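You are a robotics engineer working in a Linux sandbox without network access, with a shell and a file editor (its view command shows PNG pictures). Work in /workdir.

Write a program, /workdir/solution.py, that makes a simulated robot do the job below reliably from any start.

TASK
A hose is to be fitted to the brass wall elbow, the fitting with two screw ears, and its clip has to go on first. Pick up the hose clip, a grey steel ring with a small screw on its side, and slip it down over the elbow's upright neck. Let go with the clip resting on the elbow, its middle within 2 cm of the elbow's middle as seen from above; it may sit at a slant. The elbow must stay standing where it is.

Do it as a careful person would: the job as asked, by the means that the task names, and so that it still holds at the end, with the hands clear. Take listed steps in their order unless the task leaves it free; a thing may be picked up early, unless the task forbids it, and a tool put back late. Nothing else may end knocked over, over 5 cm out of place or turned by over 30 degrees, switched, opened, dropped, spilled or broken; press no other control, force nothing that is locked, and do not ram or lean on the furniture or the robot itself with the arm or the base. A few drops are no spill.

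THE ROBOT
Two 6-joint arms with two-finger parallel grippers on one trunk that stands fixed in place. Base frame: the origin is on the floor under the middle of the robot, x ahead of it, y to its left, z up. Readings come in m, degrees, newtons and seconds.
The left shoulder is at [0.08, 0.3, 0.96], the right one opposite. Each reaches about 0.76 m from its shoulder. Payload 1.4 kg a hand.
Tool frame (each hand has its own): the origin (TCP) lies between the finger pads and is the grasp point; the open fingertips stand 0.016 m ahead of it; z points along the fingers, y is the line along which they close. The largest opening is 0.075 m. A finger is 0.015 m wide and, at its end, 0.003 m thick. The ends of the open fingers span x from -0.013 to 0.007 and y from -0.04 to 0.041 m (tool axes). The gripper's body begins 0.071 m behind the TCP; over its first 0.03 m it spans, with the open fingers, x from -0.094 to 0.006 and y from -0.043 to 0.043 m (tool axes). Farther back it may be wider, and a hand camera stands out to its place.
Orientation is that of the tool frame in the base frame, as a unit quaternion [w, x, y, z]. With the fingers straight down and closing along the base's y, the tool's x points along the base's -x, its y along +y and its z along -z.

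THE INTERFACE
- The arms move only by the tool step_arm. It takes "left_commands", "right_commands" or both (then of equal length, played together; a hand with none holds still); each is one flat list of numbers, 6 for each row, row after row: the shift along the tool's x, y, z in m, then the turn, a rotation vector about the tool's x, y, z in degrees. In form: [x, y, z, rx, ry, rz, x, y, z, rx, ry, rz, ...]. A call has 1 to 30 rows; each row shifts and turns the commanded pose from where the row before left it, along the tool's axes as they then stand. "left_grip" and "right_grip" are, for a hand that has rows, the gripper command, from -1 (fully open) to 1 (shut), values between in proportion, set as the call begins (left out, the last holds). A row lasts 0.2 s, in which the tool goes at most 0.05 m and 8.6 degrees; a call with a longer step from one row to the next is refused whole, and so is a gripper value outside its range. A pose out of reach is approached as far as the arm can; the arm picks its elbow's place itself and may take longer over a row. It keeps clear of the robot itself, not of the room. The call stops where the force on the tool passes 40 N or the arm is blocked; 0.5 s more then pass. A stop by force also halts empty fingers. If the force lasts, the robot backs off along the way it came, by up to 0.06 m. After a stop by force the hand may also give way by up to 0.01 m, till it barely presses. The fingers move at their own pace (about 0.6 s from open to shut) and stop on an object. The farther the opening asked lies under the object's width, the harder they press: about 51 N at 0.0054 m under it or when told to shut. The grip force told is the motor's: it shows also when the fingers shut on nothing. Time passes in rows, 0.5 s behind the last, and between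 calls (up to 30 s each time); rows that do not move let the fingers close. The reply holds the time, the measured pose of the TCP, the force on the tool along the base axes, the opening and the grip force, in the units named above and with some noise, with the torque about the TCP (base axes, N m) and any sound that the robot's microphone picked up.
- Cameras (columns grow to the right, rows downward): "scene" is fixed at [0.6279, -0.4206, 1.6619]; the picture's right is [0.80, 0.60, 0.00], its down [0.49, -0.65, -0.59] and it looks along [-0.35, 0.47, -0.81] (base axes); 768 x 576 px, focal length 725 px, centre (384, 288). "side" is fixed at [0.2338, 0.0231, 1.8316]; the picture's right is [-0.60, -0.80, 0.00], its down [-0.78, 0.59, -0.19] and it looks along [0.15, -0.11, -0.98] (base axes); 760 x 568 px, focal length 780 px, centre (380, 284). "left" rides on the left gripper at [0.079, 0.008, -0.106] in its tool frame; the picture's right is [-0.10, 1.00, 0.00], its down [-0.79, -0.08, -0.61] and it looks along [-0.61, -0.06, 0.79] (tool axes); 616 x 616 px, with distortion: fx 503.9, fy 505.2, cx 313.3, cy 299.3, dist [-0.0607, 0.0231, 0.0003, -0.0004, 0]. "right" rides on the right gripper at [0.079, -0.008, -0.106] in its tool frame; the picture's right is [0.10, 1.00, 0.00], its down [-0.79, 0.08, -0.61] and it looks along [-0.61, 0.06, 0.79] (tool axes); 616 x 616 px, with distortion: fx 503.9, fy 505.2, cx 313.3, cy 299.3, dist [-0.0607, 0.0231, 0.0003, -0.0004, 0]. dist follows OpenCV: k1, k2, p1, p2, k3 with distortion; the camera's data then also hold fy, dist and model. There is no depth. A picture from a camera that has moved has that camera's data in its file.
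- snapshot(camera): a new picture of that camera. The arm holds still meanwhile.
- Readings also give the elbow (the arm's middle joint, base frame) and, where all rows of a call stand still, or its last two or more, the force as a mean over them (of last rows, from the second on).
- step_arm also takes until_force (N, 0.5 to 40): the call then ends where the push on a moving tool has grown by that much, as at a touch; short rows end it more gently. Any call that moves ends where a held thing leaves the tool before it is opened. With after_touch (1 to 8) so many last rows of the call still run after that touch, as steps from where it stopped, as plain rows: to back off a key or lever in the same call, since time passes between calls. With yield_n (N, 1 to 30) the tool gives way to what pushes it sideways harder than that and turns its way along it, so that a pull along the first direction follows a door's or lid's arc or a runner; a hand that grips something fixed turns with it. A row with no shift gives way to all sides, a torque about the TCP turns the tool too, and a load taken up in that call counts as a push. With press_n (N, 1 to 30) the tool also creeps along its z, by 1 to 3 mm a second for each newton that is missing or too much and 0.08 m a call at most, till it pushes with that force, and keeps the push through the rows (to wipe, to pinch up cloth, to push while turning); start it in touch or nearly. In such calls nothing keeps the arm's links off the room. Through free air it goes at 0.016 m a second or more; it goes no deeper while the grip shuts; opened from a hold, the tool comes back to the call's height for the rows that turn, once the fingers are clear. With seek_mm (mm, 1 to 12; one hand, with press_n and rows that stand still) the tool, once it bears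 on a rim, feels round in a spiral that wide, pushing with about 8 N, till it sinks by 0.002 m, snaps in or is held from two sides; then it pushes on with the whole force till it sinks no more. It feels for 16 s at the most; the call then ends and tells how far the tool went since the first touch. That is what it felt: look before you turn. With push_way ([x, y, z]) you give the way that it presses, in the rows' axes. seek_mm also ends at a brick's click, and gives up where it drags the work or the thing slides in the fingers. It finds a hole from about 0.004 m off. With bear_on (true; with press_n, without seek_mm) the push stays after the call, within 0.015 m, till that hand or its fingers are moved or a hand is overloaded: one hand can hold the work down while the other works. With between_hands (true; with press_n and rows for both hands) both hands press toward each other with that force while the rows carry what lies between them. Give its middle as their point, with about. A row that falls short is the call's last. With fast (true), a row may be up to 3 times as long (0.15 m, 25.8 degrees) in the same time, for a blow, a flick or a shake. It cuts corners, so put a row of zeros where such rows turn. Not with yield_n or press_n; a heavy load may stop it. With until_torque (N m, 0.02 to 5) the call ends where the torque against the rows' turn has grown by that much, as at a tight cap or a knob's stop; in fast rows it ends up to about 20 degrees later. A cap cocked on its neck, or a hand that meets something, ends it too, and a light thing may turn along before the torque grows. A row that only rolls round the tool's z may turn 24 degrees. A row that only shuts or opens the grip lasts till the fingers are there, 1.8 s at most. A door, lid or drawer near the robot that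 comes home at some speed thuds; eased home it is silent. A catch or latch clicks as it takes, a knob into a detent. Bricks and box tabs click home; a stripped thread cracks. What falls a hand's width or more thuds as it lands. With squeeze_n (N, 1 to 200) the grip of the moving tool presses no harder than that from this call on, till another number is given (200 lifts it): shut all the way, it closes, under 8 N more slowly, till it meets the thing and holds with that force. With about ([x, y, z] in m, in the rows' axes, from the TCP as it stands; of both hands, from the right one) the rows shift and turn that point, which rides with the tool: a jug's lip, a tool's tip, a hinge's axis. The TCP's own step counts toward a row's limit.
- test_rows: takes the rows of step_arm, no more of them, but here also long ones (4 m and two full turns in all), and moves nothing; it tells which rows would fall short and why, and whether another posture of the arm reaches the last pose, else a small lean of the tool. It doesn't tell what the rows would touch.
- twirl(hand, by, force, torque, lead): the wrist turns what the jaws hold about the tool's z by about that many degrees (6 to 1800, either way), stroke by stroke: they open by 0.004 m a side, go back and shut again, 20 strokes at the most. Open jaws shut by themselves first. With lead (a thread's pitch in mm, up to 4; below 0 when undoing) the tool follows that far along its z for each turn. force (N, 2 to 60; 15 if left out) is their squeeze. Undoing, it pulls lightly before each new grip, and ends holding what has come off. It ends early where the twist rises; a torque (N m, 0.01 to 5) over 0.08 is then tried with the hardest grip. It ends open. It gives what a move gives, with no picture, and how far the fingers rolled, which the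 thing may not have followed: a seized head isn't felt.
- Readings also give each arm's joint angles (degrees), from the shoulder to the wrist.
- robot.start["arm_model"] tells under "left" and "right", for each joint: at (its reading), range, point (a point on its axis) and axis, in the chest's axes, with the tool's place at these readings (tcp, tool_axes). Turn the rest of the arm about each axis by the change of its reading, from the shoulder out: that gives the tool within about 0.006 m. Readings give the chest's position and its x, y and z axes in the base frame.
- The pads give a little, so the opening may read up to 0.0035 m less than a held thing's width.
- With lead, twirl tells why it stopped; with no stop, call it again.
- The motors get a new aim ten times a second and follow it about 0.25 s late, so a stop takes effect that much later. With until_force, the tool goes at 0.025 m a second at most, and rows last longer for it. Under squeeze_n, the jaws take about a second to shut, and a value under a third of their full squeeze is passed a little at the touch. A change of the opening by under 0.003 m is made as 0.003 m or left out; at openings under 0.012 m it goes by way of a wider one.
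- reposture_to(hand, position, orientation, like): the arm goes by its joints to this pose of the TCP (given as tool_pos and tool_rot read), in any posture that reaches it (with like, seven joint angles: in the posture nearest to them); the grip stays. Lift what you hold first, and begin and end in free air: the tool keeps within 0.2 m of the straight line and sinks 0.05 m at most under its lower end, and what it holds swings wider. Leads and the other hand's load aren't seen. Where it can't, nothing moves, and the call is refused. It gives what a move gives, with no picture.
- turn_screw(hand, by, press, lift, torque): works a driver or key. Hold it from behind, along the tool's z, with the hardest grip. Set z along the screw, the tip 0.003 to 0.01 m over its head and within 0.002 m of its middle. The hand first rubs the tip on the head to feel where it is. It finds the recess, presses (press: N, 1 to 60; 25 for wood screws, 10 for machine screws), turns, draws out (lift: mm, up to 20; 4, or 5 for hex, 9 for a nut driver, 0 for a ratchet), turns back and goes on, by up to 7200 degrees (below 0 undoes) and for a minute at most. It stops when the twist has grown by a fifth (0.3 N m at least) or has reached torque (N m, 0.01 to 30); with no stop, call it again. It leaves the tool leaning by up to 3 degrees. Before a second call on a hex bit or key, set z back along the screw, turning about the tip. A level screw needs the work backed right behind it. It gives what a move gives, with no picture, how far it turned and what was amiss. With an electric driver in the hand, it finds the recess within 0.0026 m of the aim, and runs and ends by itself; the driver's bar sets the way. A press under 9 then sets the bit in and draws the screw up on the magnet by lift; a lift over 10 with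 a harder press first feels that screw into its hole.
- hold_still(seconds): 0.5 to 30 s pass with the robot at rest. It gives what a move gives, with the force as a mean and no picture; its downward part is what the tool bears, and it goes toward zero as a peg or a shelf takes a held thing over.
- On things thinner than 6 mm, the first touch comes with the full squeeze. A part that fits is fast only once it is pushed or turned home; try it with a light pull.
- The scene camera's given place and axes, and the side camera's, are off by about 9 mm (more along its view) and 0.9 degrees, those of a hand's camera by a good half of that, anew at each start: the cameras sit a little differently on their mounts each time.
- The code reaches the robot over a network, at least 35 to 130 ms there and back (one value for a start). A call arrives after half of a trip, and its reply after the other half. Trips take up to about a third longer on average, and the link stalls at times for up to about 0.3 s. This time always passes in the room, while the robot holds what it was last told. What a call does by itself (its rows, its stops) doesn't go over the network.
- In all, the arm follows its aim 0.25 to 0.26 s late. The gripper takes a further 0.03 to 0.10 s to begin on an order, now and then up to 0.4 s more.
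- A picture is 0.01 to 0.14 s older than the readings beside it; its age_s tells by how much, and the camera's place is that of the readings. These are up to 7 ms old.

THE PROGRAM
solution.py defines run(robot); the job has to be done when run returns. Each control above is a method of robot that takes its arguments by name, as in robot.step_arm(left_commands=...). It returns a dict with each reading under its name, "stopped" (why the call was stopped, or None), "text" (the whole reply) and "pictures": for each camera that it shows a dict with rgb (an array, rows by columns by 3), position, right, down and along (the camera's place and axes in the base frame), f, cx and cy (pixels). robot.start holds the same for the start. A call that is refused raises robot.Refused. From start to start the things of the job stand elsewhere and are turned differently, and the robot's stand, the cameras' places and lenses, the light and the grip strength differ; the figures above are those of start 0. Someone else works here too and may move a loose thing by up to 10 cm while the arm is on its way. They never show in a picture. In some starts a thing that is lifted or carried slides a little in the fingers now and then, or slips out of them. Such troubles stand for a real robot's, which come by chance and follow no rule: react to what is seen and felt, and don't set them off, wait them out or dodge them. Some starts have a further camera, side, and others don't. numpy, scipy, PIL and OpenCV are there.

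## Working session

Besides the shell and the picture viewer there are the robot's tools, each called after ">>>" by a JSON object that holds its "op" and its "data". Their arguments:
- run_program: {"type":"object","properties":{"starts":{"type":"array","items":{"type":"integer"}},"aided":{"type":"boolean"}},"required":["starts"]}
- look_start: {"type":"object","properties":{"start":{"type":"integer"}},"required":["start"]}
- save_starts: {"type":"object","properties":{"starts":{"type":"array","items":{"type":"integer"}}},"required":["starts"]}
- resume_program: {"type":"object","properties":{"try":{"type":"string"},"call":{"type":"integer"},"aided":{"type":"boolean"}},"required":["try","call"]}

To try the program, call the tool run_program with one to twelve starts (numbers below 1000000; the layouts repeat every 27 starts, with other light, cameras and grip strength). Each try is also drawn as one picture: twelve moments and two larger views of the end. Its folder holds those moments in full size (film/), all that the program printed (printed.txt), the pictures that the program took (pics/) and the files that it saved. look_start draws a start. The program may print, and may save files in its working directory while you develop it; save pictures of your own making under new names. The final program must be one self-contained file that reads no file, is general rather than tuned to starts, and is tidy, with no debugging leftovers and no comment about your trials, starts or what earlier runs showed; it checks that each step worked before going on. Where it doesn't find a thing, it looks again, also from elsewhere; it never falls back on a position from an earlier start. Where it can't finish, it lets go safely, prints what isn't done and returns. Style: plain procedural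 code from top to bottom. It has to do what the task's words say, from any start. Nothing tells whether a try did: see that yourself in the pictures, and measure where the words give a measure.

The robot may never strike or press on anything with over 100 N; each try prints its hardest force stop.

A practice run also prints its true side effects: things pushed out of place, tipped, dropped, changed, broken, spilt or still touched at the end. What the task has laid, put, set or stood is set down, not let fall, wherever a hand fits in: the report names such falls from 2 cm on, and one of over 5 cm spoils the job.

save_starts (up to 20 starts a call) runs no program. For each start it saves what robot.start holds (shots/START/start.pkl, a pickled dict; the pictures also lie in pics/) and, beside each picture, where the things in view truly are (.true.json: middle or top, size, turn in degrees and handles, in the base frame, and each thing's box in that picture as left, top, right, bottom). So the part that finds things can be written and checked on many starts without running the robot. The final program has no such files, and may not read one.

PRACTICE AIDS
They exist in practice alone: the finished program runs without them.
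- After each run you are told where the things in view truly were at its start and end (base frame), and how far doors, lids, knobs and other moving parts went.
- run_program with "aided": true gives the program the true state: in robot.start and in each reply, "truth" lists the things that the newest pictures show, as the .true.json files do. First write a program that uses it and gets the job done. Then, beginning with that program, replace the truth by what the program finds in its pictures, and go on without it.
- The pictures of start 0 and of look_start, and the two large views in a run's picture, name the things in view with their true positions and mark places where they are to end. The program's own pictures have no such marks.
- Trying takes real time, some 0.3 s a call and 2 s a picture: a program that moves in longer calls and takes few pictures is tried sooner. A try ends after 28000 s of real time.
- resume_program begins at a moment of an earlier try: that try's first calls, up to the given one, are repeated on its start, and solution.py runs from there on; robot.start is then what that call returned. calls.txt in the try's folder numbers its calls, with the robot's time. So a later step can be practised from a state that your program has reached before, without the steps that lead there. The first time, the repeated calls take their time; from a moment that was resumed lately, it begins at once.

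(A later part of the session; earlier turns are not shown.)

View /workdir/v/a.png

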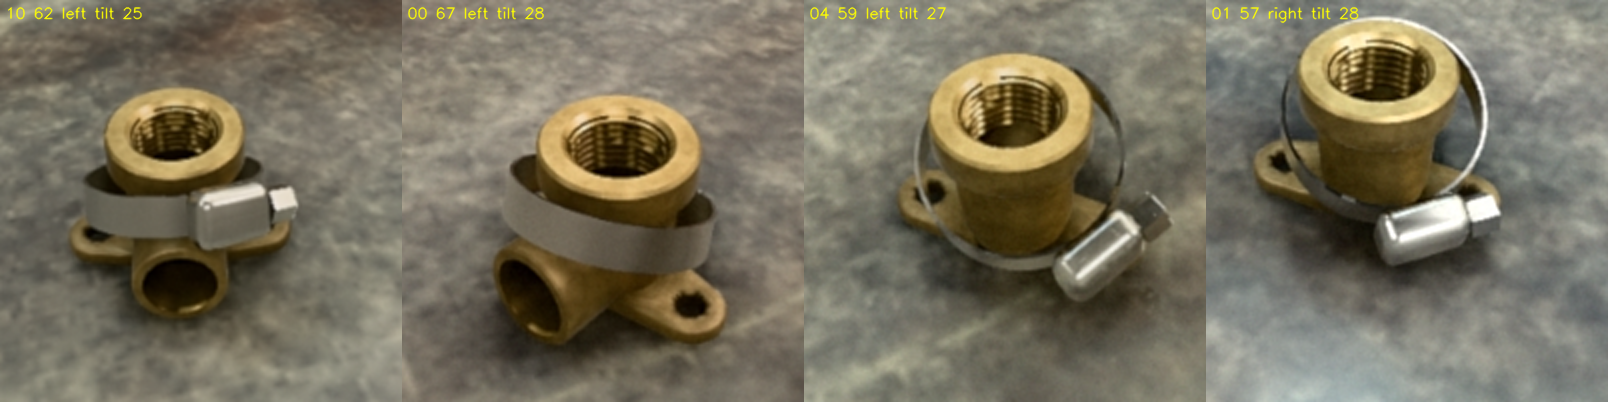

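```bash
cd /workdir && cat build.sh && wc -l src/*.py && cat src/a_head.py src/b_vision.py
```

```text
#!/bin/bash
# sol.py = clean program; solution.py = dev (with spy, "# dev" lines kept) unless "final"; extra arg = hook file
cd /workdir; cat src/*.py | grep -v '# dev$' > sol.py
if [ "$1" = final ]; then cp sol.py solution.py; else cat src/*.py | sed 's/^def run(robot)/def _run(robot)/' > solution.py; cat $1 devlog.py >> solution.py; fi
  140 src/a_head.py
  277 src/b_vision.py
  154 src/c_arm.py
  330 src/d_job.py
  901 total
"""Slips the hose clip over the upright neck of the brass wall elbow.

Both parts are found by fitting their outlines to the pictures. The hand camera guides the grasp and the
fitting step by step, since the arm's own readings are less exact than the play between ring and neck.
Lengths are in metres and angles in degrees, unless a rotation vector is meant.
"""
from itertools import product

import cv2
import numpy as np
from scipy.spatial.transform import Rotation

UP = np.array([0.0, 0.0, 1.0])
COUNTER = 0.90
WORK_AREA = np.array([[0.30, -0.52], [0.80, 0.52]])

# The clip's frame lies in the middle of its upper rim, with x toward the screw.
RING_OUTER, RING_INNER, BAND, RIM_HEIGHT = 0.021, 0.020, 0.0086, 0.0097
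# The elbow's frame lies in the middle of its top face, with x along the side outlet.
COLLAR, ELBOW_SPAN, ELBOW_HEIGHT, OUTLET_HEIGHT = 0.01588, 0.027, 0.0335, 0.021

# The lowest corner of the fingers, in the tool frame.
TIP = np.array([0.006, 0.0, 0.016])
FULL_OPENING, LOOSE_OPENING, SQUEEZE = 0.075, 0.064, 25
JOINTS = [0, 1, 3, 4, 5, 6]

# Heights over the counter: of the fingertips for looking and for the grasp, and of the carried ring's lower edge.
SURVEY_HEIGHT, LOOK_HEIGHT, GRASP_HEIGHT, CARRY_HEIGHT = 0.18, 0.11, 0.0015, 0.062
# Places that the hand cameras look at to cover the counter within reach.
SURVEY = [(0.6, -0.08), (0.58, -0.3), (0.45, -0.3), (0.45, -0.08), (0.45, 0.12), (0.45, 0.32), (0.58, 0.32), (0.6, 0.12)]
# How far the hand may lean outward: more lean gives more reach, but brings the camera down to the counter.
LEANS = range(22, 50, 3)
# The most that the arm's readings may be tilted, and the most that the clip may slide and tip in the fingers.
MOST_TILT, MOST_SLIDE, MOST_TIP = 18, 0.0045, 12
ATTEMPTS = 12
# Where the ring is aimed, ahead of the neck's middle and beside it, each time that it has met the neck's top.
AIMS = 0.0015 * np.array([[0, 0], [1, 0], [-1, 0], [2, 0], [-2, 0], [0, 1], [0, -1]])

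# What a picture shows on the inner side of an edge.
EITHER, LIGHTER, DARKER, BRASS = 0, 1, -1, 2


# ---------------------------------------------------------------- geometry

def turn(vector):
    return Rotation.from_rotvec(vector).as_matrix()


def turn_between(start, end):
    return Rotation.from_matrix(end @ start.T).as_rotvec()


def angle_between(start, end):
    return np.degrees(np.linalg.norm(turn_between(start, end)))


def yawed(angle):
    return turn(np.radians(angle) * UP)


def levelling(normal):
    """The shortest rotation vector that sets a normal upright."""
    return np.cross(normal, UP) / np.sinc(np.arccos(np.clip(normal[2], -0.99, 1)) / np.pi)


def slant(thing):
    return np.degrees(np.linalg.norm(levelling(thing["axes"][:, 2])))


def level(angle):
    return np.array([np.cos(np.radians(angle)), np.sin(np.radians(angle)), 0.0])


def bearing(vector):
    return np.degrees(np.arctan2(vector[1], vector[0]))


def wrapped(angle):
    return (angle + 180) % 360 - 180


def apart(one, other):
    """Distance as seen from above."""
    return np.linalg.norm((one - other)[..., :2], axis=-1)


def at_height(point, height):
    return np.array([point[0], point[1], COUNTER + height])


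def placed(thing, points):
    return thing["centre"] + points @ thing["axes"].T


def relative(thing, frame):
    return {"centre": (thing["centre"] - frame["centre"]) @ frame["axes"], "axes": frame["axes"].T @ thing["axes"]}


def carried(thing, frame):
    return {"centre": placed(frame, thing["centre"]), "axes": frame["axes"] @ thing["axes"]}


def circle(radius, z, x=0.0, y=0.0):
    angle = np.radians(np.arange(0, 360, 7.5))
    return np.column_stack([x + radius * np.cos(angle), y + radius * np.sin(angle), np.full(len(angle), z)])


def box(xs, ys, zs):
    return np.array([[x, y, z] for x in xs for y in ys for z in zs])


# ---------------------------------------------------------------- shapes, as convex parts

RING = np.vstack([circle(RING_OUTER, 0), circle(RING_OUTER, -BAND)])
HOUSING = np.vstack([box((0.021, 0.028), (-0.0068, 0.0068), (-0.0002, -0.0092)),
                     box((0.0222, 0.0268), (-0.008, 0.008), (-0.0002, -0.0092)),
                     box((0.0222, 0.0268), (-0.0068, 0.0068), (0.001, -0.0104))])
HOUSING_TOP = box((0.0219, 0.0271), (-0.0074, 0.0074), (0.0008,))
SCREW_HEAD = np.vstack([circle(0.004, y, 0.0248, -0.0043)[::8, [0, 2, 1]] for y in (0.008, 0.0146)])
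CLIP_PARTS = [np.roll(RING.reshape(2, -1, 3), k, 1)[:, :2].reshape(-1, 3) for k in range(len(RING) // 2)] + [HOUSING, SCREW_HEAD]
ELBOW_PARTS = [
    np.vstack([circle(COLLAR, 0), circle(0.0154, -0.0074)]),
    np.vstack([circle(0.01185, -0.003), circle(0.01185, -0.0191), circle(0.0107, -0.0304)]),
    np.vstack([circle(0.0103, x, -0.0225)[:, ::-1] for x in (0, 0.0249)]),
    np.vstack([circle(radius, z, 0, y) for z in (-0.0297, -0.0328)
               for radius, y in ((0.0068, 0.0197), (0.0068, -0.0197), (0.0101, 0))]),
]
BORE = circle(0.01, -0.0003)
EAR_HOLES = [circle(0.0033, -0.0297, 0, y) for y in (0.0197, -0.0197)]
FINGER = np.vstack([box((0.006, -0.004), (0.0003, 0.0026), (0.016,)), box((0.007, -0.015), (0, 0.0072), (-0.009,))])
UNDERSIDE = np.array([0.0, 0.0, -RIM_HEIGHT])
# The parts of the half-open hand that come lowest, in the tool frame: fingers and camera.
LOW_PARTS = np.vstack([box((0.006, -0.004), (-0.035, 0.035), (0.016,)), box((0.007, -0.015), (-0.04, 0.04), (-0.009,)),
                       box((0.007,), (-0.046, 0.046), (-0.03, -0.05)), box((0.065, 0.093), (-0.02, 0, 0.02), (-0.096, -0.12))])


def finger(side, opening):
    return (FINGER + [0, opening / 2, 0]) * [1, side, 1]


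# ---------------------------------------------------------------- pictures

def view_of(picture):
    """A picture's camera, with its brightness and its brass colour after a white balance."""
    rgb = picture["rgb"].astype(np.float32)
    lighter = rgb[rgb.mean(2) >= np.percentile(rgb.mean(2), 55)]
    rgb = cv2.GaussianBlur(rgb * (128 / np.maximum(np.median(lighter, axis=0), 1)), (0, 0), 0.6)
    axes = Rotation.from_matrix([picture["right"], picture["down"], picture["along"]]).as_matrix()
    return {"eye": np.array(picture["position"]), "axes": axes, "centre": np.array([picture["cx"], picture["cy"]]) - 0.5,
            "focal": np.array([picture["f"], picture.get("fy", picture["f"])]), "dist": np.array(picture.get("dist", [0.0] * 5)),
            "grey": rgb.mean(2), "brass": rgb @ np.float32([-0.6, 2.0, -1.4]), "warm": (rgb[..., 0] - rgb[..., 2]) / (rgb.mean(2) + 10),
            "cover": np.full(rgb.shape[:2], 9, np.float32), "doubt": (0.02, 0.002, 0.01, 0.3), "pitches": [0]}


def project(view, points):
    seen = (points - view["eye"]) @ view["axes"].T
    depth = np.maximum(seen[..., 2], 1e-3)
    x, y = np.clip(seen[..., 0] / depth, -2, 2), np.clip(seen[..., 1] / depth, -2, 2)
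    k1, k2, p1, p2, k3 = view["dist"]
    rr = x * x + y * y
    radial = 1 + rr * (k1 + rr * (k2 + rr * k3))
    bent = [x * radial + 2 * p1 * x * y + p2 * (rr + 2 * x * x), y * radial + 2 * p2 * x * y + p1 * (rr + 2 * y * y)]
    return np.stack(bent, -1) * view["focal"] + view["centre"]


def ray(view, pixel):
    flat = cv2.undistortPoints(np.reshape((pixel - view["centre"]) / view["focal"], (1, 1, 2)), np.eye(3), view["dist"])
    return np.append(flat, 1) @ view["axes"]


def sample(image, pixels):
    return cv2.remap(image, pixels.astype(np.float32), None, cv2.INTER_CUBIC, borderMode=cv2.BORDER_REPLICATE)


def visible(view, points):
    pixels = project(view, points)
    inside = ((pixels > 2) & (pixels < np.array(view["grey"].shape[::-1]) - 3)).all(-1)
    index = np.where(inside[..., None], pixels, 0).astype(int)
    return inside & (np.linalg.norm(points - view["eye"], axis=-1) < view["cover"][index[..., 1], index[..., 0]])


def paint(image, view, points, value):
    return cv2.fillConvexPoly(image, cv2.convexHull(np.int32(project(view, points) * 16)), float(value), shift=4)


def behind(view, thing, parts):
    """The same view, in which a thing's parts hide what lies farther from the camera than they do."""
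    cover = view["cover"].copy()
    depths = [np.linalg.norm(placed(thing, part).mean(0) - view["eye"]) for part in parts]
    for k in np.argsort(depths)[::-1]:
        paint(cover, view, placed(thing, parts[k]), depths[k])
    return dict(view, cover=cv2.erode(cover, np.ones((7, 7))))


def as_far_as(view, point):
    """The same view without what lies well beyond a point, since distant clutter can pass for a ring."""
    return dict(view, cover=np.minimum(view["cover"], np.float32(np.linalg.norm(point - view["eye"]) + 0.1)))


# ---------------------------------------------------------------- fitting outlines

def outline(see, points):
    return points[cv2.convexHull(see(points).astype(np.float32), clockwise=True, returnPoints=False)[:, 0]]


def inward_of(sides):
    return sides[:, ::-1] * [1, -1] / (np.linalg.norm(sides, axis=1)[:, None] + 1e-9)


def within(see, loop, edges, margin):
    """Which edge points lie more than `margin` pixels inside a convex loop."""
    corners = see(loop)
    inward = inward_of(np.roll(corners, -1, 0) - corners)
    return (see(edges[:, :3]) @ inward.T - (corners * inward).sum(1)).min(1) > margin


def trace(see, loop, kind):
    """Evenly spaced rows along a loop: the point, its inward direction in the picture, and the kind of edge."""
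    loop = np.vstack([loop, loop[:1]])
    run = np.r_[0, np.cumsum(np.linalg.norm(np.diff(loop, axis=0), axis=1))]
    at = np.arange(0.0006, run[-1], 0.0012)
    sides = np.diff(see(loop), axis=0)[np.searchsorted(run, at) - 1]
    return np.column_stack([np.interp(at, run, column) for column in loop.T] + [inward_of(sides), np.full(len(at), kind)])


def clear_of(see, edges, loops):
    for loop in loops:
        edges = edges[~within(see, loop, edges, -1)]
    return edges


def ring_edges(see):
    mouth = circle(RING_INNER, 0)
    wall, floor = trace(see, outline(see, RING), EITHER), trace(see, circle(RING_INNER, -BAND), EITHER)
    return np.vstack([trace(see, circle(RING_OUTER, 0), LIGHTER), trace(see, mouth, DARKER),
                      wall[wall[:, 2] < -0.001], floor[within(see, mouth, floor, 1)]])


def screw_edges(see):
    ring, housing, head = (outline(see, part) for part in (RING, HOUSING, SCREW_HEAD))
    return np.vstack([trace(see, outline(see, HOUSING_TOP), LIGHTER), clear_of(see, trace(see, housing, LIGHTER), [ring, head]),
                      clear_of(see, trace(see, head, LIGHTER), [ring, housing])])


def clip_edges(see):
    return np.vstack([clear_of(see, ring_edges(see), [outline(see, HOUSING), outline(see, SCREW_HEAD)]), screw_edges(see)])


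def elbow_edges(see):
    loops = [outline(see, part) for part in ELBOW_PARTS]
    face = trace(see, circle(COLLAR, 0), LIGHTER)
    return np.vstack([trace(see, BORE, DARKER), face[within(see, loops[0], face, 2)]]
                     + [clear_of(see, trace(see, hole, DARKER), loops[:-1]) for hole in EAR_HOLES]
                     + [clear_of(see, trace(see, loop, BRASS), loops[:k] + loops[k + 1:]) for k, loop in enumerate(loops)])


def edge_candidates(view, pixels, edges, reach):
    """Offsets across each expected edge at which the picture has an edge of that kind, and their strength (0 to 1)."""
    steps = np.arange(-reach - 0.5, reach + 0.51, 0.5)
    inward, kind = edges[:, None, 3:5], edges[:, 5:6]
    line, along = pixels[:, None] + steps[:, None] * inward, inward[..., ::-1] * [1, -1]
    profile = sum(np.where(kind == BRASS, sample(view["brass"], line + k * along), sample(view["grey"], line + k * along))
                  for k in (-1, 0, 1)) / 3
    slope = profile[:, 2:] - profile[:, :-2]
    slope = np.where(kind == EITHER, np.abs(slope), np.maximum(slope * np.sign(kind), 0))
    before, here, after = slope[:, :-2], slope[:, 1:-1], slope[:, 2:]
    peak = (here > before) & (here >= after)
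    offsets = steps[2:-2] + peak * 0.25 * (after - before) / np.maximum(2 * here - before - after, 1e-6)
    return offsets, peak * here ** 2 / (here ** 2 + 36)


def fit(view, shape, guess, reach=0.001, doubt=None):
    """Moves a guessed pose till the shape's edges lie on the picture's; the score tells how many of them do.

    `reach` is about how far off the guess may look, `doubt` how far its place, height, tilt and spin (radians) may be off.
    """
    prior = 1 / np.repeat(doubt or view["doubt"], [2, 1, 2, 1]) ** 2
    centre, axes = guess["centre"], guess["axes"]
    widest = max(1.4, reach * view["focal"][0] / np.linalg.norm(centre - view["eye"]))
    for width in [*np.geomspace(widest, 0.7, int(3 * np.log(widest / 0.7)) + 2), 0.7]:
        edges = shape(lambda points: project(view, centre + points @ axes.T))
        spokes = edges[:, :3] @ axes.T
        pixels, shown = project(view, centre + spokes), visible(view, centre + spokes)
        if shown.mean() < 0.3:
            return dict(guess, score=0.0)
        edges, spokes, pixels = edges[shown], spokes[shown], pixels[shown]
        offsets, strength = edge_candidates(view, pixels, edges, np.ceil(2.5 * width))
        motions = list(np.eye(3)) + [np.cross(axis, spokes) for axis in np.eye(3)]
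        jacobian = np.column_stack([((project(view, centre + spokes + 1e-5 * motion) - pixels) * edges[:, 3:5]).sum(1) / 1e-5
                                    for motion in motions])
        drift = np.r_[centre - guess["centre"], turn_between(guess["axes"], axes)]
        change = np.zeros(6)
        for _ in range(5):
            votes = strength * np.exp(-0.5 * ((offsets - (jacobian @ change)[:, None]) / width) ** 2)
            weight = votes.sum(1) / (votes.sum(1) + 0.3) / width ** 2
            target = (votes * offsets).sum(1) / (votes.sum(1) + 1e-9)
            change = np.linalg.solve(jacobian.T * weight @ jacobian + np.diag(prior), jacobian.T @ (weight * target) - prior * drift)
        centre, axes = centre + change[:3], turn(change[3:]) @ axes
    return {"centre": centre, "axes": axes, "score": votes.max(1).mean() * min(1, shown.mean() / 0.6)}


def best_of(fits, least):
    """The best fit if it is good enough, else None."""
    return max((found for found in fits if found and found["score"] >= least), key=lambda found: found["score"], default=None)


# ---------------------------------------------------------------- finding the parts

def ring_places(view, pitch, count):
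    """Poses with edges all round a circle of the clip's size, in a top view of the counter pitched about the camera."""
    axes = turn(np.radians(pitch) * level(bearing(view["axes"][0])))
    xs, ys = (np.arange(low, high, 0.001) for low, high in WORK_AREA.T)
    flat = np.stack(np.broadcast_arrays(xs, ys[:, None], COUNTER + RIM_HEIGHT), -1)
    grid = view["eye"] + (flat - view["eye"]) @ axes.T
    pixels = project(view, grid)
    top = sample(cv2.GaussianBlur(view["grey"], (0, 0), 0.7), pixels)
    slope = cv2.Sobel(top, -1, 1, 0) + 1j * cv2.Sobel(top, -1, 0, 1)
    coloured = sample(cv2.blur(view["warm"], (5, 5)), pixels) > 0.35
    usable = visible(view, grid) & ~coloured & (apart(flat, view["eye"]) < 3 * (view["eye"][2] - COUNTER))
    lines = usable * slope ** 2 / (np.abs(slope) ** 2 + 30 ** 2)
    spokes = np.arange(-29, 30) + 1j * np.arange(-29, 30)[:, None]
    ring = np.exp(-0.5 * ((np.abs(spokes) - 1000 * RING_OUTER + 0.5) / 1.6) ** 2 + 2j * np.angle(spokes))
    response = cv2.filter2D(lines.real, -1, ring.real) + cv2.filter2D(lines.imag, -1, ring.imag)
    peaks = usable & (response > 0) & (response == cv2.dilate(response, np.ones((7, 7))))
    return [{"centre": place, "axes": axes} for place in grid[peaks][np.argsort(-response[peaks])[:count]]]


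def with_screw(view, ring):
    """Turns a ring's frame about its axis till the screw fits too."""
    def support(axes):
        edges = screw_edges(lambda points: project(view, ring["centre"] + points @ axes.T))
        points = ring["centre"] + edges[:, :3] @ axes.T
        offsets, strength = edge_candidates(view, project(view, points), edges, 4)
        return (visible(view, points) * (strength ** 2 * np.exp(-0.5 * (offsets / 1.8) ** 2)).max(1)).sum() / (len(edges) + 10)
    turns = [ring["axes"] @ yawed(angle) for angle in range(0, 360, 3)]
    return fit(view, clip_edges, dict(ring, axes=max(turns, key=support)), 0)


def as_steel(view, ring):
    """The same fit, scored down by the colour of the ring's near wall; the far wall may mirror the brass."""
    wall = placed(ring, circle(RING_OUTER, -BAND / 2))
    near = wall[np.argsort(np.linalg.norm(wall - view["eye"], axis=1))[:len(wall) // 2]]
    return dict(ring, score=ring["score"] - 1.5 * max(0, np.median(sample(view["warm"], project(view, near)[None])) - 0.15))


def spot_clip(view):
    guesses = [guess for pitch in view["pitches"] for guess in ring_places(view, pitch, 6)]
    ring = best_of([as_steel(view, fit(view, ring_edges, guess, 0.002)) for guess in guesses], 0.3)
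    return ring and best_of([as_steel(view, with_screw(view, ring))], 0.4)


def brass_places(view, count):
    """Places on the counter with a patch of brass colour of about the elbow's size, the most strongly coloured first."""
    patches = []
    for share in (0.1, 0.22):
        brass = (cv2.blur(view["brass"] - share * view["grey"], (3, 3)) > 7) & (view["warm"] > 1.4 * share)
        total, labels, stats, middles = cv2.connectedComponentsWithStats(np.uint8(brass))
        for label, height in product(range(1, total), (0.5 * ELBOW_HEIGHT, 0.85 * ELBOW_HEIGHT)):
            way, area = ray(view, middles[label]), stats[label, cv2.CC_STAT_AREA]
            depth = (COUNTER + height - view["eye"][2]) / min(way[2], -1e-3)
            place = at_height(view["eye"] + depth * way, ELBOW_HEIGHT)
            size = area * (depth / view["focal"][0]) ** 2
            if area > 100 and 0.0003 < size < 0.003 and (WORK_AREA[0] < place[:2]).all() and (place[:2] < WORK_AREA[1]).all():
                patches.append((view["brass"][labels == label].mean(), place))
    return [place for _, place in sorted(patches, key=lambda patch: -patch[0])[:count]]


def spot_elbow(view):
    return best_of([fit(view, elbow_edges, {"centre": place, "axes": yawed(angle)}, 0.004)
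                    for place in brass_places(view, 6) for angle in range(0, 360, 20)], 0.42)


def follow_clip(view, clip):
    """The clip on the counter, near where it last was or anywhere else in the picture."""
    fits = [fit(view, clip_edges, clip, reach) for reach in (0.001, 0.003)]
    near = with_screw(view, best_of(fits, 0))
    return best_of([near], 0.5) or best_of([near, spot_clip(view)], 0.36)


def follow_held(view, clip):
    """The clip in the fingers: where it last was, unless a pose that has slid or tipped a little fits clearly better."""
    stayed = fit(view, clip_edges, clip, 0, (0.0002, 0.0002, 0.005, 0.01))
    slid = [fit(view, clip_edges, dict(clip, centre=clip["centre"] - drop * UP), reach, (0.003, 0.003, 0.15, 0.05))
            for drop, reach in ((0, 0.001), (0, 0.003), (0.003, 0.002))]
    return best_of(slid, max(0.35, 1.2 * stayed["score"])) or best_of([stayed], 0.24)


def clip_on_neck(view, elbow, least):
    """The clip if it lies round the elbow's neck, with its higher side on the outlet; else None."""
    view = dict(behind(view, elbow, ELBOW_PARTS[:3]), doubt=(0.002, 0.0015, 0.06, 0.3))
    guesses = [{"centre": np.array([0, aside, -0.003 - 0.018 * np.sin(tilt)]), "axes": yawed(angle) @ turn([0, -tilt, 0])}
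               for tilt in np.radians([5, 16, 27]) for angle in (-20, 0, 20) for aside in (-0.002, 0, 0.002)]
    rings = sorted((fit(view, ring_edges, carried(guess, elbow), 0.0015) for guess in guesses), key=lambda ring: -ring["score"])
    clips = [with_screw(view, ring) for ring in rings[:4]]
    return best_of([clip for clip in clips if apart(clip["centre"], elbow["centre"]) < 0.008], least)


def camera_shift(view, hand):
    """How far the hand camera truly sits from its given place (tool axes), told by the open fingertips."""
    light = np.clip(view["grey"], 45, 95)
    rows, sums = [], []
    for side in (-1, 1):
        tip = placed(hand, TIP + [0, side * (FULL_OPENING / 2 + 0.0015), 0])
        pixel = project(view, tip)
        x, y = np.int32(pixel)
        pattern = paint(np.ones_like(light), view, placed(hand, finger(side, FULL_OPENING)), 0)[y - 12:y + 36, x - 24:x + 24]
        match = cv2.matchTemplate(light[y - 72:y + 96, x - 84:x + 84], pattern, cv2.TM_CCOEFF_NORMED)
        _, quality, _, where = cv2.minMaxLoc(match)
        if quality < 0.75:
            return None
        way = ray(view, pixel + where - 60)
        across = np.eye(3) - np.outer(way, way) / (way @ way)
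        rows.append(across)
        sums.append(across @ (tip - view["eye"]))
    return hand["axes"].T @ np.linalg.lstsq(np.vstack(rows), np.concatenate(sums), rcond=None)[0]
```

```bash
cd /workdir && cat src/c_arm.py
```

```text
# ---------------------------------------------------------------- the arms

def new_arm(robot, hand):
    """An arm's joint model and readings. `tilt`, `rise` and `shifts` hold the errors that its camera shows in them."""
    model = robot.start["arm_model"][hand]
    chest, axes = np.array(robot.start["chest position"]), np.array(robot.start["chest axes"]).T
    arm = {"hand": hand, "reading": robot.start, "parked": False, "tilt": np.eye(3), "rise": 0.0, "shifts": [],
           "rest": np.array(model["at"])[JOINTS], "range": np.array(model["range"])[JOINTS],
           "pivots": chest + np.array(model["point"])[JOINTS] @ axes.T, "spindles": np.array(model["axis"])[JOINTS] @ axes.T,
           "tcp": chest + axes @ model["tcp"], "tool": Rotation.from_matrix(axes @ np.array(model["tool_axes"]).T).as_matrix()}
    view = view_of(robot.start["pictures"][hand])
    return dict(arm, camera=relative({"centre": view["eye"], "axes": view["axes"].T}, hand_of(arm)))


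def opening_of(arm):
    return arm["reading"][arm["hand"] + "_grip_width"]


def hand_of(arm):
    """The tool frame as read, corrected in tilt and height."""
    w, x, y, z = arm["reading"][arm["hand"] + "_tool_rot"]
    return {"centre": arm["reading"][arm["hand"] + "_tool_pos"] + arm["rise"] * UP,
            "axes": arm["tilt"] @ Rotation.from_quat([x, y, z, w]).as_matrix()}


def tip_height(arm):
    return placed(hand_of(arm), TIP)[2] - COUNTER


def outward(arm, point):
    return bearing(point - arm["pivots"][0])


def hand_axes(heading, lean):
    """Fingers down and leaning toward a heading, closing across it, with the camera behind them."""
    cos, sin = np.cos(np.radians(lean)), np.sin(np.radians(lean))
    x, z = -cos * level(heading) - sin * UP, sin * level(heading) - cos * UP
    return np.column_stack([x, np.cross(z, x), z])


def hand_over(point, heading, lean, height):
    """The fingertips at a height over a point, drawn back enough for the camera to keep that point in sight."""
    axes, back = hand_axes(heading, lean), max(0, height - 0.025) * np.tan(np.radians(lean + 15))
    return {"centre": at_height(point, height) - back * level(heading) - axes @ TIP, "axes": axes}


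def forward(arm, joints):
    axes, shift, pivots, spindles = np.eye(3), np.zeros(3), [], []
    turns = turn(arm["spindles"] * np.radians(joints - arm["rest"])[:, None])
    for pivot, spindle, own in zip(arm["pivots"], arm["spindles"], turns):
        pivots.append(axes @ pivot + shift)
        spindles.append(axes @ spindle)
        shift, axes = shift + axes @ (pivot - own @ pivot), axes @ own
    tcp = axes @ arm["tcp"] + shift
    return tcp, axes @ arm["tool"], np.vstack([np.cross(spindles, tcp - pivots).T, np.transpose(spindles)])


def reaches(arm, hand, bend=30):
    """Whether the arm gets to a pose with its joints clear of their stops and its middle joint still bent that much."""
    low, high = arm["range"].T + [[4], [-4]]
    low[2] = bend
    joints, weight = arm["rest"], np.repeat([1, 0.2], 3)
    for _ in range(20):
        tcp, axes, jacobian = forward(arm, joints)
        error = weight * np.r_[hand["centre"] - arm["rise"] * UP - tcp, turn_between(arm["tilt"] @ axes, hand["axes"])]
        if np.linalg.norm(error) < 2e-4:
            return True
        jacobian = weight[:, None] * jacobian
        step = np.degrees(np.linalg.solve(jacobian.T @ jacobian + 1e-5 * np.eye(6), jacobian.T @ error))
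        joints = np.clip(joints + step * min(1, 20 / np.abs(step).max()), low, high)
    return False


def move(robot, arm, goal, point=TIP, pace=0.025):
    """Commands the step from the measured pose to the goal, so repeated calls work off sag and friction.

    A slight turn is left out; `point` (tool frame) then still goes where the goal has it. False if stopped or refused.
    """
    hand = hand_of(arm)
    spin = hand["axes"].T @ turn_between(hand["axes"], goal["axes"])
    if np.degrees(np.linalg.norm(spin)) < 1.5:
        spin = np.zeros(3)
    shift = placed(goal, point) - hand["axes"] @ turn(spin) @ point - hand["centre"]
    count = int(min(29, max(np.linalg.norm(shift) / pace, np.degrees(np.linalg.norm(spin)) / 5))) + 1
    axes = arm["tilt"].T @ hand["axes"]
    rows = [np.r_[shift @ axes @ turn(spin * k / count), np.degrees(spin)] / count for k in range(count)]
    try:
        arm["reading"] = robot.step_arm(**{arm["hand"] + "_commands": np.ravel(rows).tolist()})
    except robot.Refused:
        return False
    arm["parked"] = False
    if arm["reading"]["stopped"]:
        arm["reading"] = robot.hold_still(seconds=1.5)
        return False
    return True


def shift_hand(robot, arm, shift):
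    hand = hand_of(arm)
    return move(robot, arm, dict(hand, centre=hand["centre"] + shift), pace=0.004)


def set_opening(robot, arm, opening):
    arm["reading"] = robot.step_arm(**{arm["hand"] + "_commands": [0.0] * 18, arm["hand"] + "_grip": 1 - 2 * opening / FULL_OPENING},
                                    squeeze_n=SQUEEZE)


def rise_to(robot, arm, height):
    """Lifts the fingertips to a height, drawing them in as far as the shorter reach up there demands."""
    for _ in range(3):
        hand, missing = hand_of(arm), height - tip_height(arm)
        if missing > 0.005:
            back = -level(outward(arm, hand["centre"]))
            goals = [dict(hand, centre=hand["centre"] + missing * (UP + share * back)) for share in (0, 0.2, 0.4, 0.6)]
            move(robot, arm, next((goal for goal in goals if reaches(arm, goal, bend=36)), goals[-1]), pace=0.012)


def park(robot, arm):
    """Takes the hand out of the other arm's way and out of the cameras' sight of the counter."""
    if not arm["parked"]:
        rise_to(robot, arm, 0.07)
        heading = 12 * np.sign(arm["pivots"][0][1])
        move(robot, arm, {"centre": at_height(arm["pivots"][0] + 0.22 * level(heading), 0.11), "axes": hand_axes(heading, 15)}, pace=0.035)
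        arm["parked"] = True


def make_room(robot, arms, arm):
    for other in arms:
        if other is not arm:
            park(robot, other)


def look(robot, arm):
    """A view from the hand camera, in the frame of hand_of."""
    view = view_of(robot.snapshot(camera=arm["hand"])["pictures"][arm["hand"]])
    hand = hand_of(arm)
    camera = carried(arm["camera"], hand)
    view.update(eye=camera["centre"], axes=camera["axes"].T, doubt=(0.02, 0.015, 0.1, 0.3), pitches=range(-15, 16, 3))
    shift = camera_shift(view, hand) if opening_of(arm) > FULL_OPENING - 0.001 else None
    if shift is not None:
        arm["shifts"].append(shift)
    if arm["shifts"]:
        view["eye"] = view["eye"] + hand["axes"] @ np.median(arm["shifts"], axis=0)
    return view


def align(arm, thing, height):
    """Corrects the arm's readings so that a thing seen on the counter stands level and at its height; returns it so."""
    in_hand = relative(thing, hand_of(arm))
    arm["tilt"] = turn(levelling(turn(levelling(thing["axes"][:, 2])) @ arm["tilt"][:, 2])).T
    arm["rise"] += COUNTER + height - carried(in_hand, hand_of(arm))["centre"][2]
    return dict(thing, **carried(in_hand, hand_of(arm)))
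```

```bash
cd /workdir && cat src/d_job.py
```

```text
# ---------------------------------------------------------------- searching

def look_at(robot, arms, point, height=LOOK_HEIGHT):
    """Brings the nearest hand's camera over a point of the counter. Returns the arm and its view, or None twice."""
    for arm in sorted(arms, key=lambda arm: apart(arm["pivots"][0], point) + 0.08 * arm["parked"]):
        for lean in LEANS:
            goal = hand_over(point, outward(arm, point), lean, height)
            if reaches(arm, goal):
                make_room(robot, arms, arm)
                rise_to(robot, arm, CARRY_HEIGHT)
                move(robot, arm, goal)
                return arm, as_far_as(look(robot, arm), point)
    return None, None


def fixed_views(robot):
    for camera in ("side", "scene"):
        if camera in robot.start["pictures"]:
            yield view_of(robot.snapshot(camera=camera)["pictures"][camera])


def views_of_counter(robot, arms):
    """Views from ever more places: the fixed cameras, the same with the arms out of the way, then the hands."""
    yield from fixed_views(robot)
    for arm in arms:
        park(robot, arm)
    yield from fixed_views(robot)
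    for x, y in SURVEY:
        arm, view = look_at(robot, arms, np.array([x, y, COUNTER]), SURVEY_HEIGHT)
        if arm:
            yield view


def search(robot, arms, spot, height):
    """Finds a thing that lies level on the counter and confirms it from close by. None if it shows nowhere."""
    for view in views_of_counter(robot, arms):
        hint = spot(view)
        arm, view = look_at(robot, arms, hint["centre"]) if hint else (None, None)
        thing = arm and spot(view)
        if thing and slant(thing) < MOST_TILT:
            return align(arm, thing, height)
    return None


# ---------------------------------------------------------------- picking the clip up

def grasp_pose(clip, grasp, height):
    """The hand on its way to a grasp across the ring; `turn` is its heading, counted from the screw's."""
    heading = bearing(clip["axes"][:, 0]) + grasp["turn"]
    middle = placed(clip, np.array([0.0035 * (abs(grasp["turn"]) == 90), 0, 0]))
    return hand_over(middle - 0.0015 * level(heading), heading, grasp["lean"], height)


def clearance(hand, elbow):
    points = placed(hand, LOW_PARTS)
    return np.maximum(apart(points, elbow["centre"]) - ELBOW_SPAN, points[:, 2] - elbow["centre"][2]).min()


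def plan_grasp(arms, clip, elbow):
    """The most upright grasp within reach that misses the elbow, best by an arm that can also fit the clip.

    The screw lies ahead of the fingers, behind them or flat against one, since at other angles it would twist the ring out.
    """
    options = []
    for arm, lean in product(arms, LEANS):
        fitting = hand_over(elbow["centre"], outward(arm, elbow["centre"]), lean, 0)
        fits_too = reaches(arm, dict(fitting, centre=fitting["centre"] + 0.048 * UP))
        cost = lean + max(0, lean - 37) + 4 * arm["parked"] + 50 * (not fits_too)
        for angle in (*range(-28, 43, 5), *range(162, 213, 5), -90, 90):
            grasp = {"arm": arm, "lean": lean, "turn": angle}
            aside = abs(wrapped(bearing(clip["axes"][:, 0]) + angle - outward(arm, clip["centre"])))
            room = aside < 75 and min(clearance(grasp_pose(clip, grasp, height), elbow) for height in (0, 0.025, 0.04))
            if room > 0.002:
                options.append((cost + 0.25 * aside + 4 * (abs(angle) == 90) + 1500 * max(0, 0.02 - room), grasp))
    grasps = [grasp for _, grasp in sorted(options, key=lambda option: option[0])]
    return next((grasp for grasp in grasps if reaches(grasp["arm"], grasp_pose(clip, grasp, 0.025))), None)


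def come_down_on_clip(robot, clip, grasp):
    """Lowers the open fingers round the clip, looking after each step.

    Returns whether they got there, and the clip as last seen (None if it is gone).
    """
    arm, height = grasp["arm"], 0.08
    for _ in range(20):
        if not move(robot, arm, grasp_pose(clip, grasp, height), pace=0.025 if height > 0.05 else 0.006):
            break
        seen = follow_clip(as_far_as(look(robot, arm), clip["centre"]), clip)
        if not seen or slant(seen) > MOST_TILT:
            return False, None
        moved = apart(seen["centre"], clip["centre"]) > 0.025 or angle_between(seen["axes"], clip["axes"]) > 20
        clip = align(arm, seen, RIM_HEIGHT)
        if moved or not reaches(arm, grasp_pose(clip, grasp, 0.01), bend=22):
            break
        height = tip_height(arm)
        off = apart(placed(hand_of(arm), TIP), placed(grasp_pose(clip, grasp, height), TIP))
        print(f"  fingertips {1000 * height:.1f} mm over the counter, {1000 * off:.1f} mm off the way, score {seen['score']:.2f}")  # dev
        if height < GRASP_HEIGHT + 0.0017 and off < 0.003:
            return True, clip
        if height < 0.05 and opening_of(arm) > LOOSE_OPENING + 0.004:
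            set_opening(robot, arm, LOOSE_OPENING)
        floor = GRASP_HEIGHT if off < 0.004 else min(0.018, height)
        height = max(floor, min(floor + 0.55 * (height - floor), height - 0.003))
    return False, clip


def holds(arm):
    """Whether the fingers stand as far apart as the ring is wide, with or without its screw."""
    return 0.034 < opening_of(arm) < 0.054


def held_clip(arm):
    return carried(arm["held"], hand_of(arm))


def held_well(arm, view):
    """Brings the clip's pose in the hand up to date. False if it doesn't show near where it was grasped."""
    clip = follow_held(view, held_clip(arm))
    print(f"  held {clip and round(clip['score'], 2)}", clip and np.round(1000 * (relative(clip, hand_of(arm))["centre"] - arm["grasped"]["centre"]), 1), clip and round(angle_between(relative(clip, hand_of(arm))["axes"], arm["grasped"]["axes"])))  # dev
    if not clip:
        return False
    arm["held"] = relative(clip, hand_of(arm))
    return (np.linalg.norm(arm["held"]["centre"] - arm["grasped"]["centre"]) < MOST_SLIDE
            and angle_between(arm["held"]["axes"], arm["grasped"]["axes"]) < MOST_TIP)


def close_and_lift(robot, arm, clip):
    """Shuts the fingers on the clip and lifts it. Returns whether it came along."""
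    set_opening(robot, arm, 0)
    arm["reading"] = robot.hold_still(seconds=0.8)
    if holds(arm):
        clip = follow_clip(as_far_as(look(robot, arm), clip["centre"]), clip) or clip
        arm["held"] = arm["grasped"] = relative(clip, hand_of(arm))
        rise_to(robot, arm, CARRY_HEIGHT)
    return holds(arm)


def let_go(robot, arm):
    if opening_of(arm) < LOOSE_OPENING - 0.004:
        set_opening(robot, arm, LOOSE_OPENING)
    rise_to(robot, arm, CARRY_HEIGHT)
    if opening_of(arm) < FULL_OPENING - 0.004:
        set_opening(robot, arm, FULL_OPENING)


# ---------------------------------------------------------------- fitting the clip

def carry_pose(arm, point, height):
    """The hand with the ring's lower edge at a height over a point: level, or tipped slightly if the reach needs that."""
    held, heading = arm["held"], outward(arm, point)
    axes = hand_axes(heading, np.degrees(np.arctan2(-held["axes"][0, 2], -held["axes"][2, 2])))
    axes = turn(levelling(axes @ held["axes"][:, 2])) @ axes
    place = at_height(point, height) - 0.5 * max(0, height - 0.048) * level(heading)
    for tipped in (0, 3, 6, 9):
        tipped_axes = turn(np.radians(tipped) * level(heading - 90)) @ axes
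        hand = {"centre": place - tipped_axes @ placed(held, UNDERSIDE), "axes": tipped_axes}
        if reaches(arm, hand, bend=24):
            return hand
    return None


def put_down(robot, arm, origin, elbow):
    """Lowers the clip to the counter on the way that it came from `origin`, as near the elbow as is safe and in reach."""
    arm["held"] = arm["grasped"]
    back, length = level(bearing(origin - elbow["centre"])), apart(origin, elbow["centre"])
    rise_to(robot, arm, CARRY_HEIGHT)
    for way in (*np.arange(0.12, length, 0.02), length):
        poses = [carry_pose(arm, elbow["centre"] + way * back, height) for height in (CARRY_HEIGHT, 0.03, 0.015, 0.007, 0.003)]
        if all(poses) and (way == length or clearance(poses[-1], elbow) > 0.02):
            for pose in (*poses, poses[-1]):
                if holds(arm):
                    move(robot, arm, pose, placed(arm["held"], UNDERSIDE), pace=0.012)
            return


def hover_over_neck(robot, arm, elbow):
    """Carries the ring to above the neck and levels it there. Returns whether it got there with the elbow in sight."""
    height = CARRY_HEIGHT
    for _ in range(6):
        goal = carry_pose(arm, elbow["centre"], height)
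        if not goal or not move(robot, arm, goal, placed(arm["held"], UNDERSIDE), pace=0.02) or not holds(arm):
            break
        view = look(robot, arm)
        if not held_well(arm, view):
            break
        seen = spot_elbow(behind(view, held_clip(arm), CLIP_PARTS))
        if not seen or slant(seen) > MOST_TILT:
            height += 0.012
            continue
        elbow.update(align(arm, seen, ELBOW_HEIGHT))
        goal, hand = carry_pose(arm, elbow["centre"], 0.052), hand_of(arm)
        if goal and apart(goal["centre"], hand["centre"]) < 0.015 and angle_between(goal["axes"], hand["axes"]) < 2.3:
            return True
        height = 0.056
    return False


def follow_elbow(arm, view, elbow):
    """Brings the elbow's pose up to date from a view past the held clip. False if it doesn't show."""
    view = behind(view, held_clip(arm), CLIP_PARTS)
    seen = best_of([fit(view, elbow_edges, elbow, reach, (0.003, 0.003, 0.02, 0.05)) for reach in (0.001, 0.003)], 0.33)
    if seen:
        elbow.update(align(arm, seen, ELBOW_HEIGHT))
    return bool(seen)


def gap_over(arm, elbow):
    """How high the ring's lower edge is over the top of the neck."""
    return (placed(held_clip(arm), UNDERSIDE) - elbow["centre"])[2]


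def lower_over_neck(robot, arm, elbow):
    """Steers the ring over the neck and down to the outlet, looking after each step. Returns whether it got there.

    `pushed` is how far the hand was told to sink while the ring did not, which tells that the ring bears on something.
    """
    ahead, depth = level(outward(arm, elbow["centre"])), ELBOW_HEIGHT - OUTLET_HEIGHT
    misses, pushed, in_place = 0, 0.0, True
    for _ in range(60):
        aim = elbow["centre"] + AIMS[misses] @ [ahead, np.cross(UP, ahead)]
        error = (aim - placed(held_clip(arm), UNDERSIDE)) * [1, 1, 0]
        gap, off = gap_over(arm, elbow), np.linalg.norm(error)
        print(f"  gap {1000 * gap:.1f} off {1000 * error @ ahead:.1f} {1000 * error @ np.cross(UP, ahead):.1f} slant {slant(held_clip(arm)):.1f} pushed {1000 * pushed:.1f} score {elbow['score']:.2f}")  # dev
        if gap < -0.003:
            if off > 0.007 or pushed > 0.02:
                break
            if gap < 0.001 - depth or (gap < -0.008 and (pushed > 0.004 or not in_place)):
                # A finger that still presses on the outlet would drag the elbow along as it opens.
                shift_hand(robot, arm, (pushed + 0.005) * UP)
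                return True
            sink = min(0.005, gap + depth + 0.001)
        elif not in_place:
            break
        elif pushed > 0.008 and gap < 0.002:
            misses, sink = misses + 1, -pushed - 0.012
            error, pushed = 0 * error, 0.0
            if misses == len(AIMS):
                break
        elif gap > 0.006:
            sink = max(0.003, 0.5 * (gap - 0.003))
        elif off < 0.001 or (gap < -0.001 and off < 0.002):
            sink = 0.004
        else:
            sink = 0.5 * (gap - 0.004)
        if not shift_hand(robot, arm, error - sink * UP) or not holds(arm):
            break
        view = look(robot, arm)
        in_place = held_well(arm, behind(view, elbow, ELBOW_PARTS[:2]))
        if not follow_elbow(arm, view, elbow):
            break
        sunk = gap - gap_over(arm, elbow)
        pushed = max(0, pushed + sink - sunk) if gap - sunk < 0.0015 and sunk < 0.002 else 0.0
    return False


def slip_over_neck(robot, arm, elbow):
    """Takes the lifted clip down round the neck, drawing back and coming again if it catches."""
    for _ in range(3):
        if not (holds(arm) and held_well(arm, look(robot, arm)) and hover_over_neck(robot, arm, elbow)):
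            break
        if lower_over_neck(robot, arm, elbow):
            return True
        rise_to(robot, arm, 0.05)
    return False


def is_fitted(robot, arms, elbow, least):
    """Looks from two heights whether the clip lies round the neck of the standing elbow, with at least that score."""
    for height in (0.07, LOOK_HEIGHT):
        arm, view = look_at(robot, arms, elbow["centre"], height)
        seen = arm and (best_of([fit(view, elbow_edges, elbow, 0.004)], 0.42) or spot_elbow(view))
        clip = seen and slant(seen) < MOST_TILT and clip_on_neck(view, seen, least)
        if clip:
            print(f"The clip rests round the neck, {1000 * apart(clip['centre'], seen['centre']):.0f} mm off its middle.")
            print(f"  score {clip['score']:.2f}")  # dev
            return True
    return False


# ---------------------------------------------------------------- the job

def do_job(robot, arms):
    """Fits the clip, starting over after each setback. Returns None when it is done, else what is left undone."""
    elbow = clip = None
    for _ in range(ATTEMPTS):
        elbow = elbow or search(robot, arms, spot_elbow, ELBOW_HEIGHT)
        if not elbow:
            return "the elbow was not found, so the clip is not on it"
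        clip = clip or search(robot, arms, spot_clip, RIM_HEIGHT)
        if not clip:
            return None if is_fitted(robot, arms, elbow, 0.42) else "the clip was not found, and it is not seen on the elbow"
        grasp = plan_grasp(arms, clip, elbow)
        if not grasp:
            print("No hand can get round the clip where it lies.")
            clip = None
            continue

        arm = grasp["arm"]
        print(f"Reaching for the clip with the {arm['hand']} hand.")
        print("  at", np.round(clip["centre"][:2], 3), grasp["lean"], grasp["turn"])  # dev
        make_room(robot, arms, arm)
        rise_to(robot, arm, CARRY_HEIGHT)
        arrived, clip = come_down_on_clip(robot, clip, grasp)
        if not arrived:
            print("The clip is not where it was, or the way to it is blocked.")
            let_go(robot, arm)
            continue

        lowered = close_and_lift(robot, arm, clip) and slip_over_neck(robot, arm, elbow)
        if not holds(arm):
            print("The clip is not in the fingers.")
        elif not lowered:
            print("The clip cannot be fitted as it is held; setting it down.")
            put_down(robot, arm, clip["centre"], elbow)
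            elbow = None
        let_go(robot, arm)
        if lowered and is_fitted(robot, arms, elbow, 0.29):
            return None
        clip = None
    return "the clip could not be put on the elbow"


def run(robot):
    arms = [new_arm(robot, hand) for hand in ("left", "right")]
    for arm in arms:
        park(robot, arm)
    undone = do_job(robot, arms)
    for arm in arms:
        park(robot, arm)
    print(f"Not done: {undone}." if undone else "Done.")
```

```bash
cd /workdir && ./build.sh && python -c "import ast;ast.parse(open('solution.py').read())" && cat summ.py && cat t65.py && cat devlog.py && ls runs | tail -20
```

```text
import sys,glob,re
for d in sorted(glob.glob('runs/'+sys.argv[1]+'*')):
    t=open(d+'/trace.txt').read()
    sc=[float(x) for x in re.findall(r'way, score ([\d.]+)',t)];h=[float(x) for x in re.findall(r'held ([\d.]+)',t)];e=[float(x) for x in re.findall(r'pushed [\d.]+ score ([\d.]+)',t)]
    p=[float(x) for x in re.findall(r'pushed ([\d.]+)',t)];f=re.findall(r'\]   score ([\d.]+)',t);g=re.findall(r'at \[.*\] (\d+ -?\d+)',t)
    print(d[5:],'grasp',g,'steps',len(sc),len(e),'min clip',min(sc+[9]),'held',min(h+[9]),'none',t.count('held None'),'elbow',min(e+[9]),'push',max(p+[0]),'final',f)
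from dv import *
import sys
np.set_printoptions(precision=0,suppress=True,linewidth=200)
n=0
for d in sorted(sum([glob.glob('runs/'+p) for p in sys.argv[1:]],[])):
    try: L=pickle.load(open(d+'/log.pkl','rb'))
    except Exception as e: continue
    last=None;ev=[];grips=[];rd=None;n+=1;rel=''
    for i,(nm,kw,r) in enumerate(L):
        if nm!='snapshot' and nm!='start':
            for h in('left','right'):
                if h+'_grip' in kw:
                    grips.append(i)
                    if rd and .034<rd[h+'_grip_width']<.054 and kw[h+'_grip']<.9 and last:
                        w,x,y,z=r[h+'_tool_rot'];hd=bearing(Rotation.from_quat([x,y,z,w]).as_matrix()[:,2]);rel=f"outlet {abs(wrapped(last[2]-90-hd)):.0f}"
            rd=r
        for t in (r or {}).get('truth') or []:
            if t['name']=='round brass wall elbow' and nm in('snapshot','start'):
                p=np.array(t['centre'][:2])
                if last and np.linalg.norm(p-last[1])>.0018: ev.append(f"{last[0]}-{i}{'R' if any(last[0]<g<i for g in grips) else ''}:{(p-last[1])*1e3}")
                last=(i,p,t['yaw'])
    if ev or (rel and 70<int(rel[7:])<110): print(d[5:],rel,*ev)
print(n)


def run(robot):
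    import pickle, traceback
    log = [("start", {}, robot.start)]
    class Spy:
        start = robot.start
        Refused = robot.Refused
        def __getattr__(self, name):
            def call(**kw):
                r = getattr(robot, name)(**kw)
                log.append((name, kw, r))
                return r
            return call
    global DEVLOG
    DEVLOG = log
    import builtins
    lines = []
    globals()["print"] = lambda *a: lines.append(f"[{len(log) - 1}] " + " ".join(map(str, a)))
    try:
        _run(Spy())
    finally:
        open("trace.txt", "w").write("\n".join(lines) + "\n")
        builtins.print(" | ".join(l[:60] for l in lines if "]   " not in l)[-500:])
        pickle.dump(log, open("log.pkl", "wb"))
018_start57
018_start59
018_start63
018_start74
018_start76
018_start79
020_start200
020_start201
020_start202
020_start203
020_start204
020_start205
020_start207
020_start208
020_start209
020_start210
020_start63
020_start71
021_start209
022_start209
```

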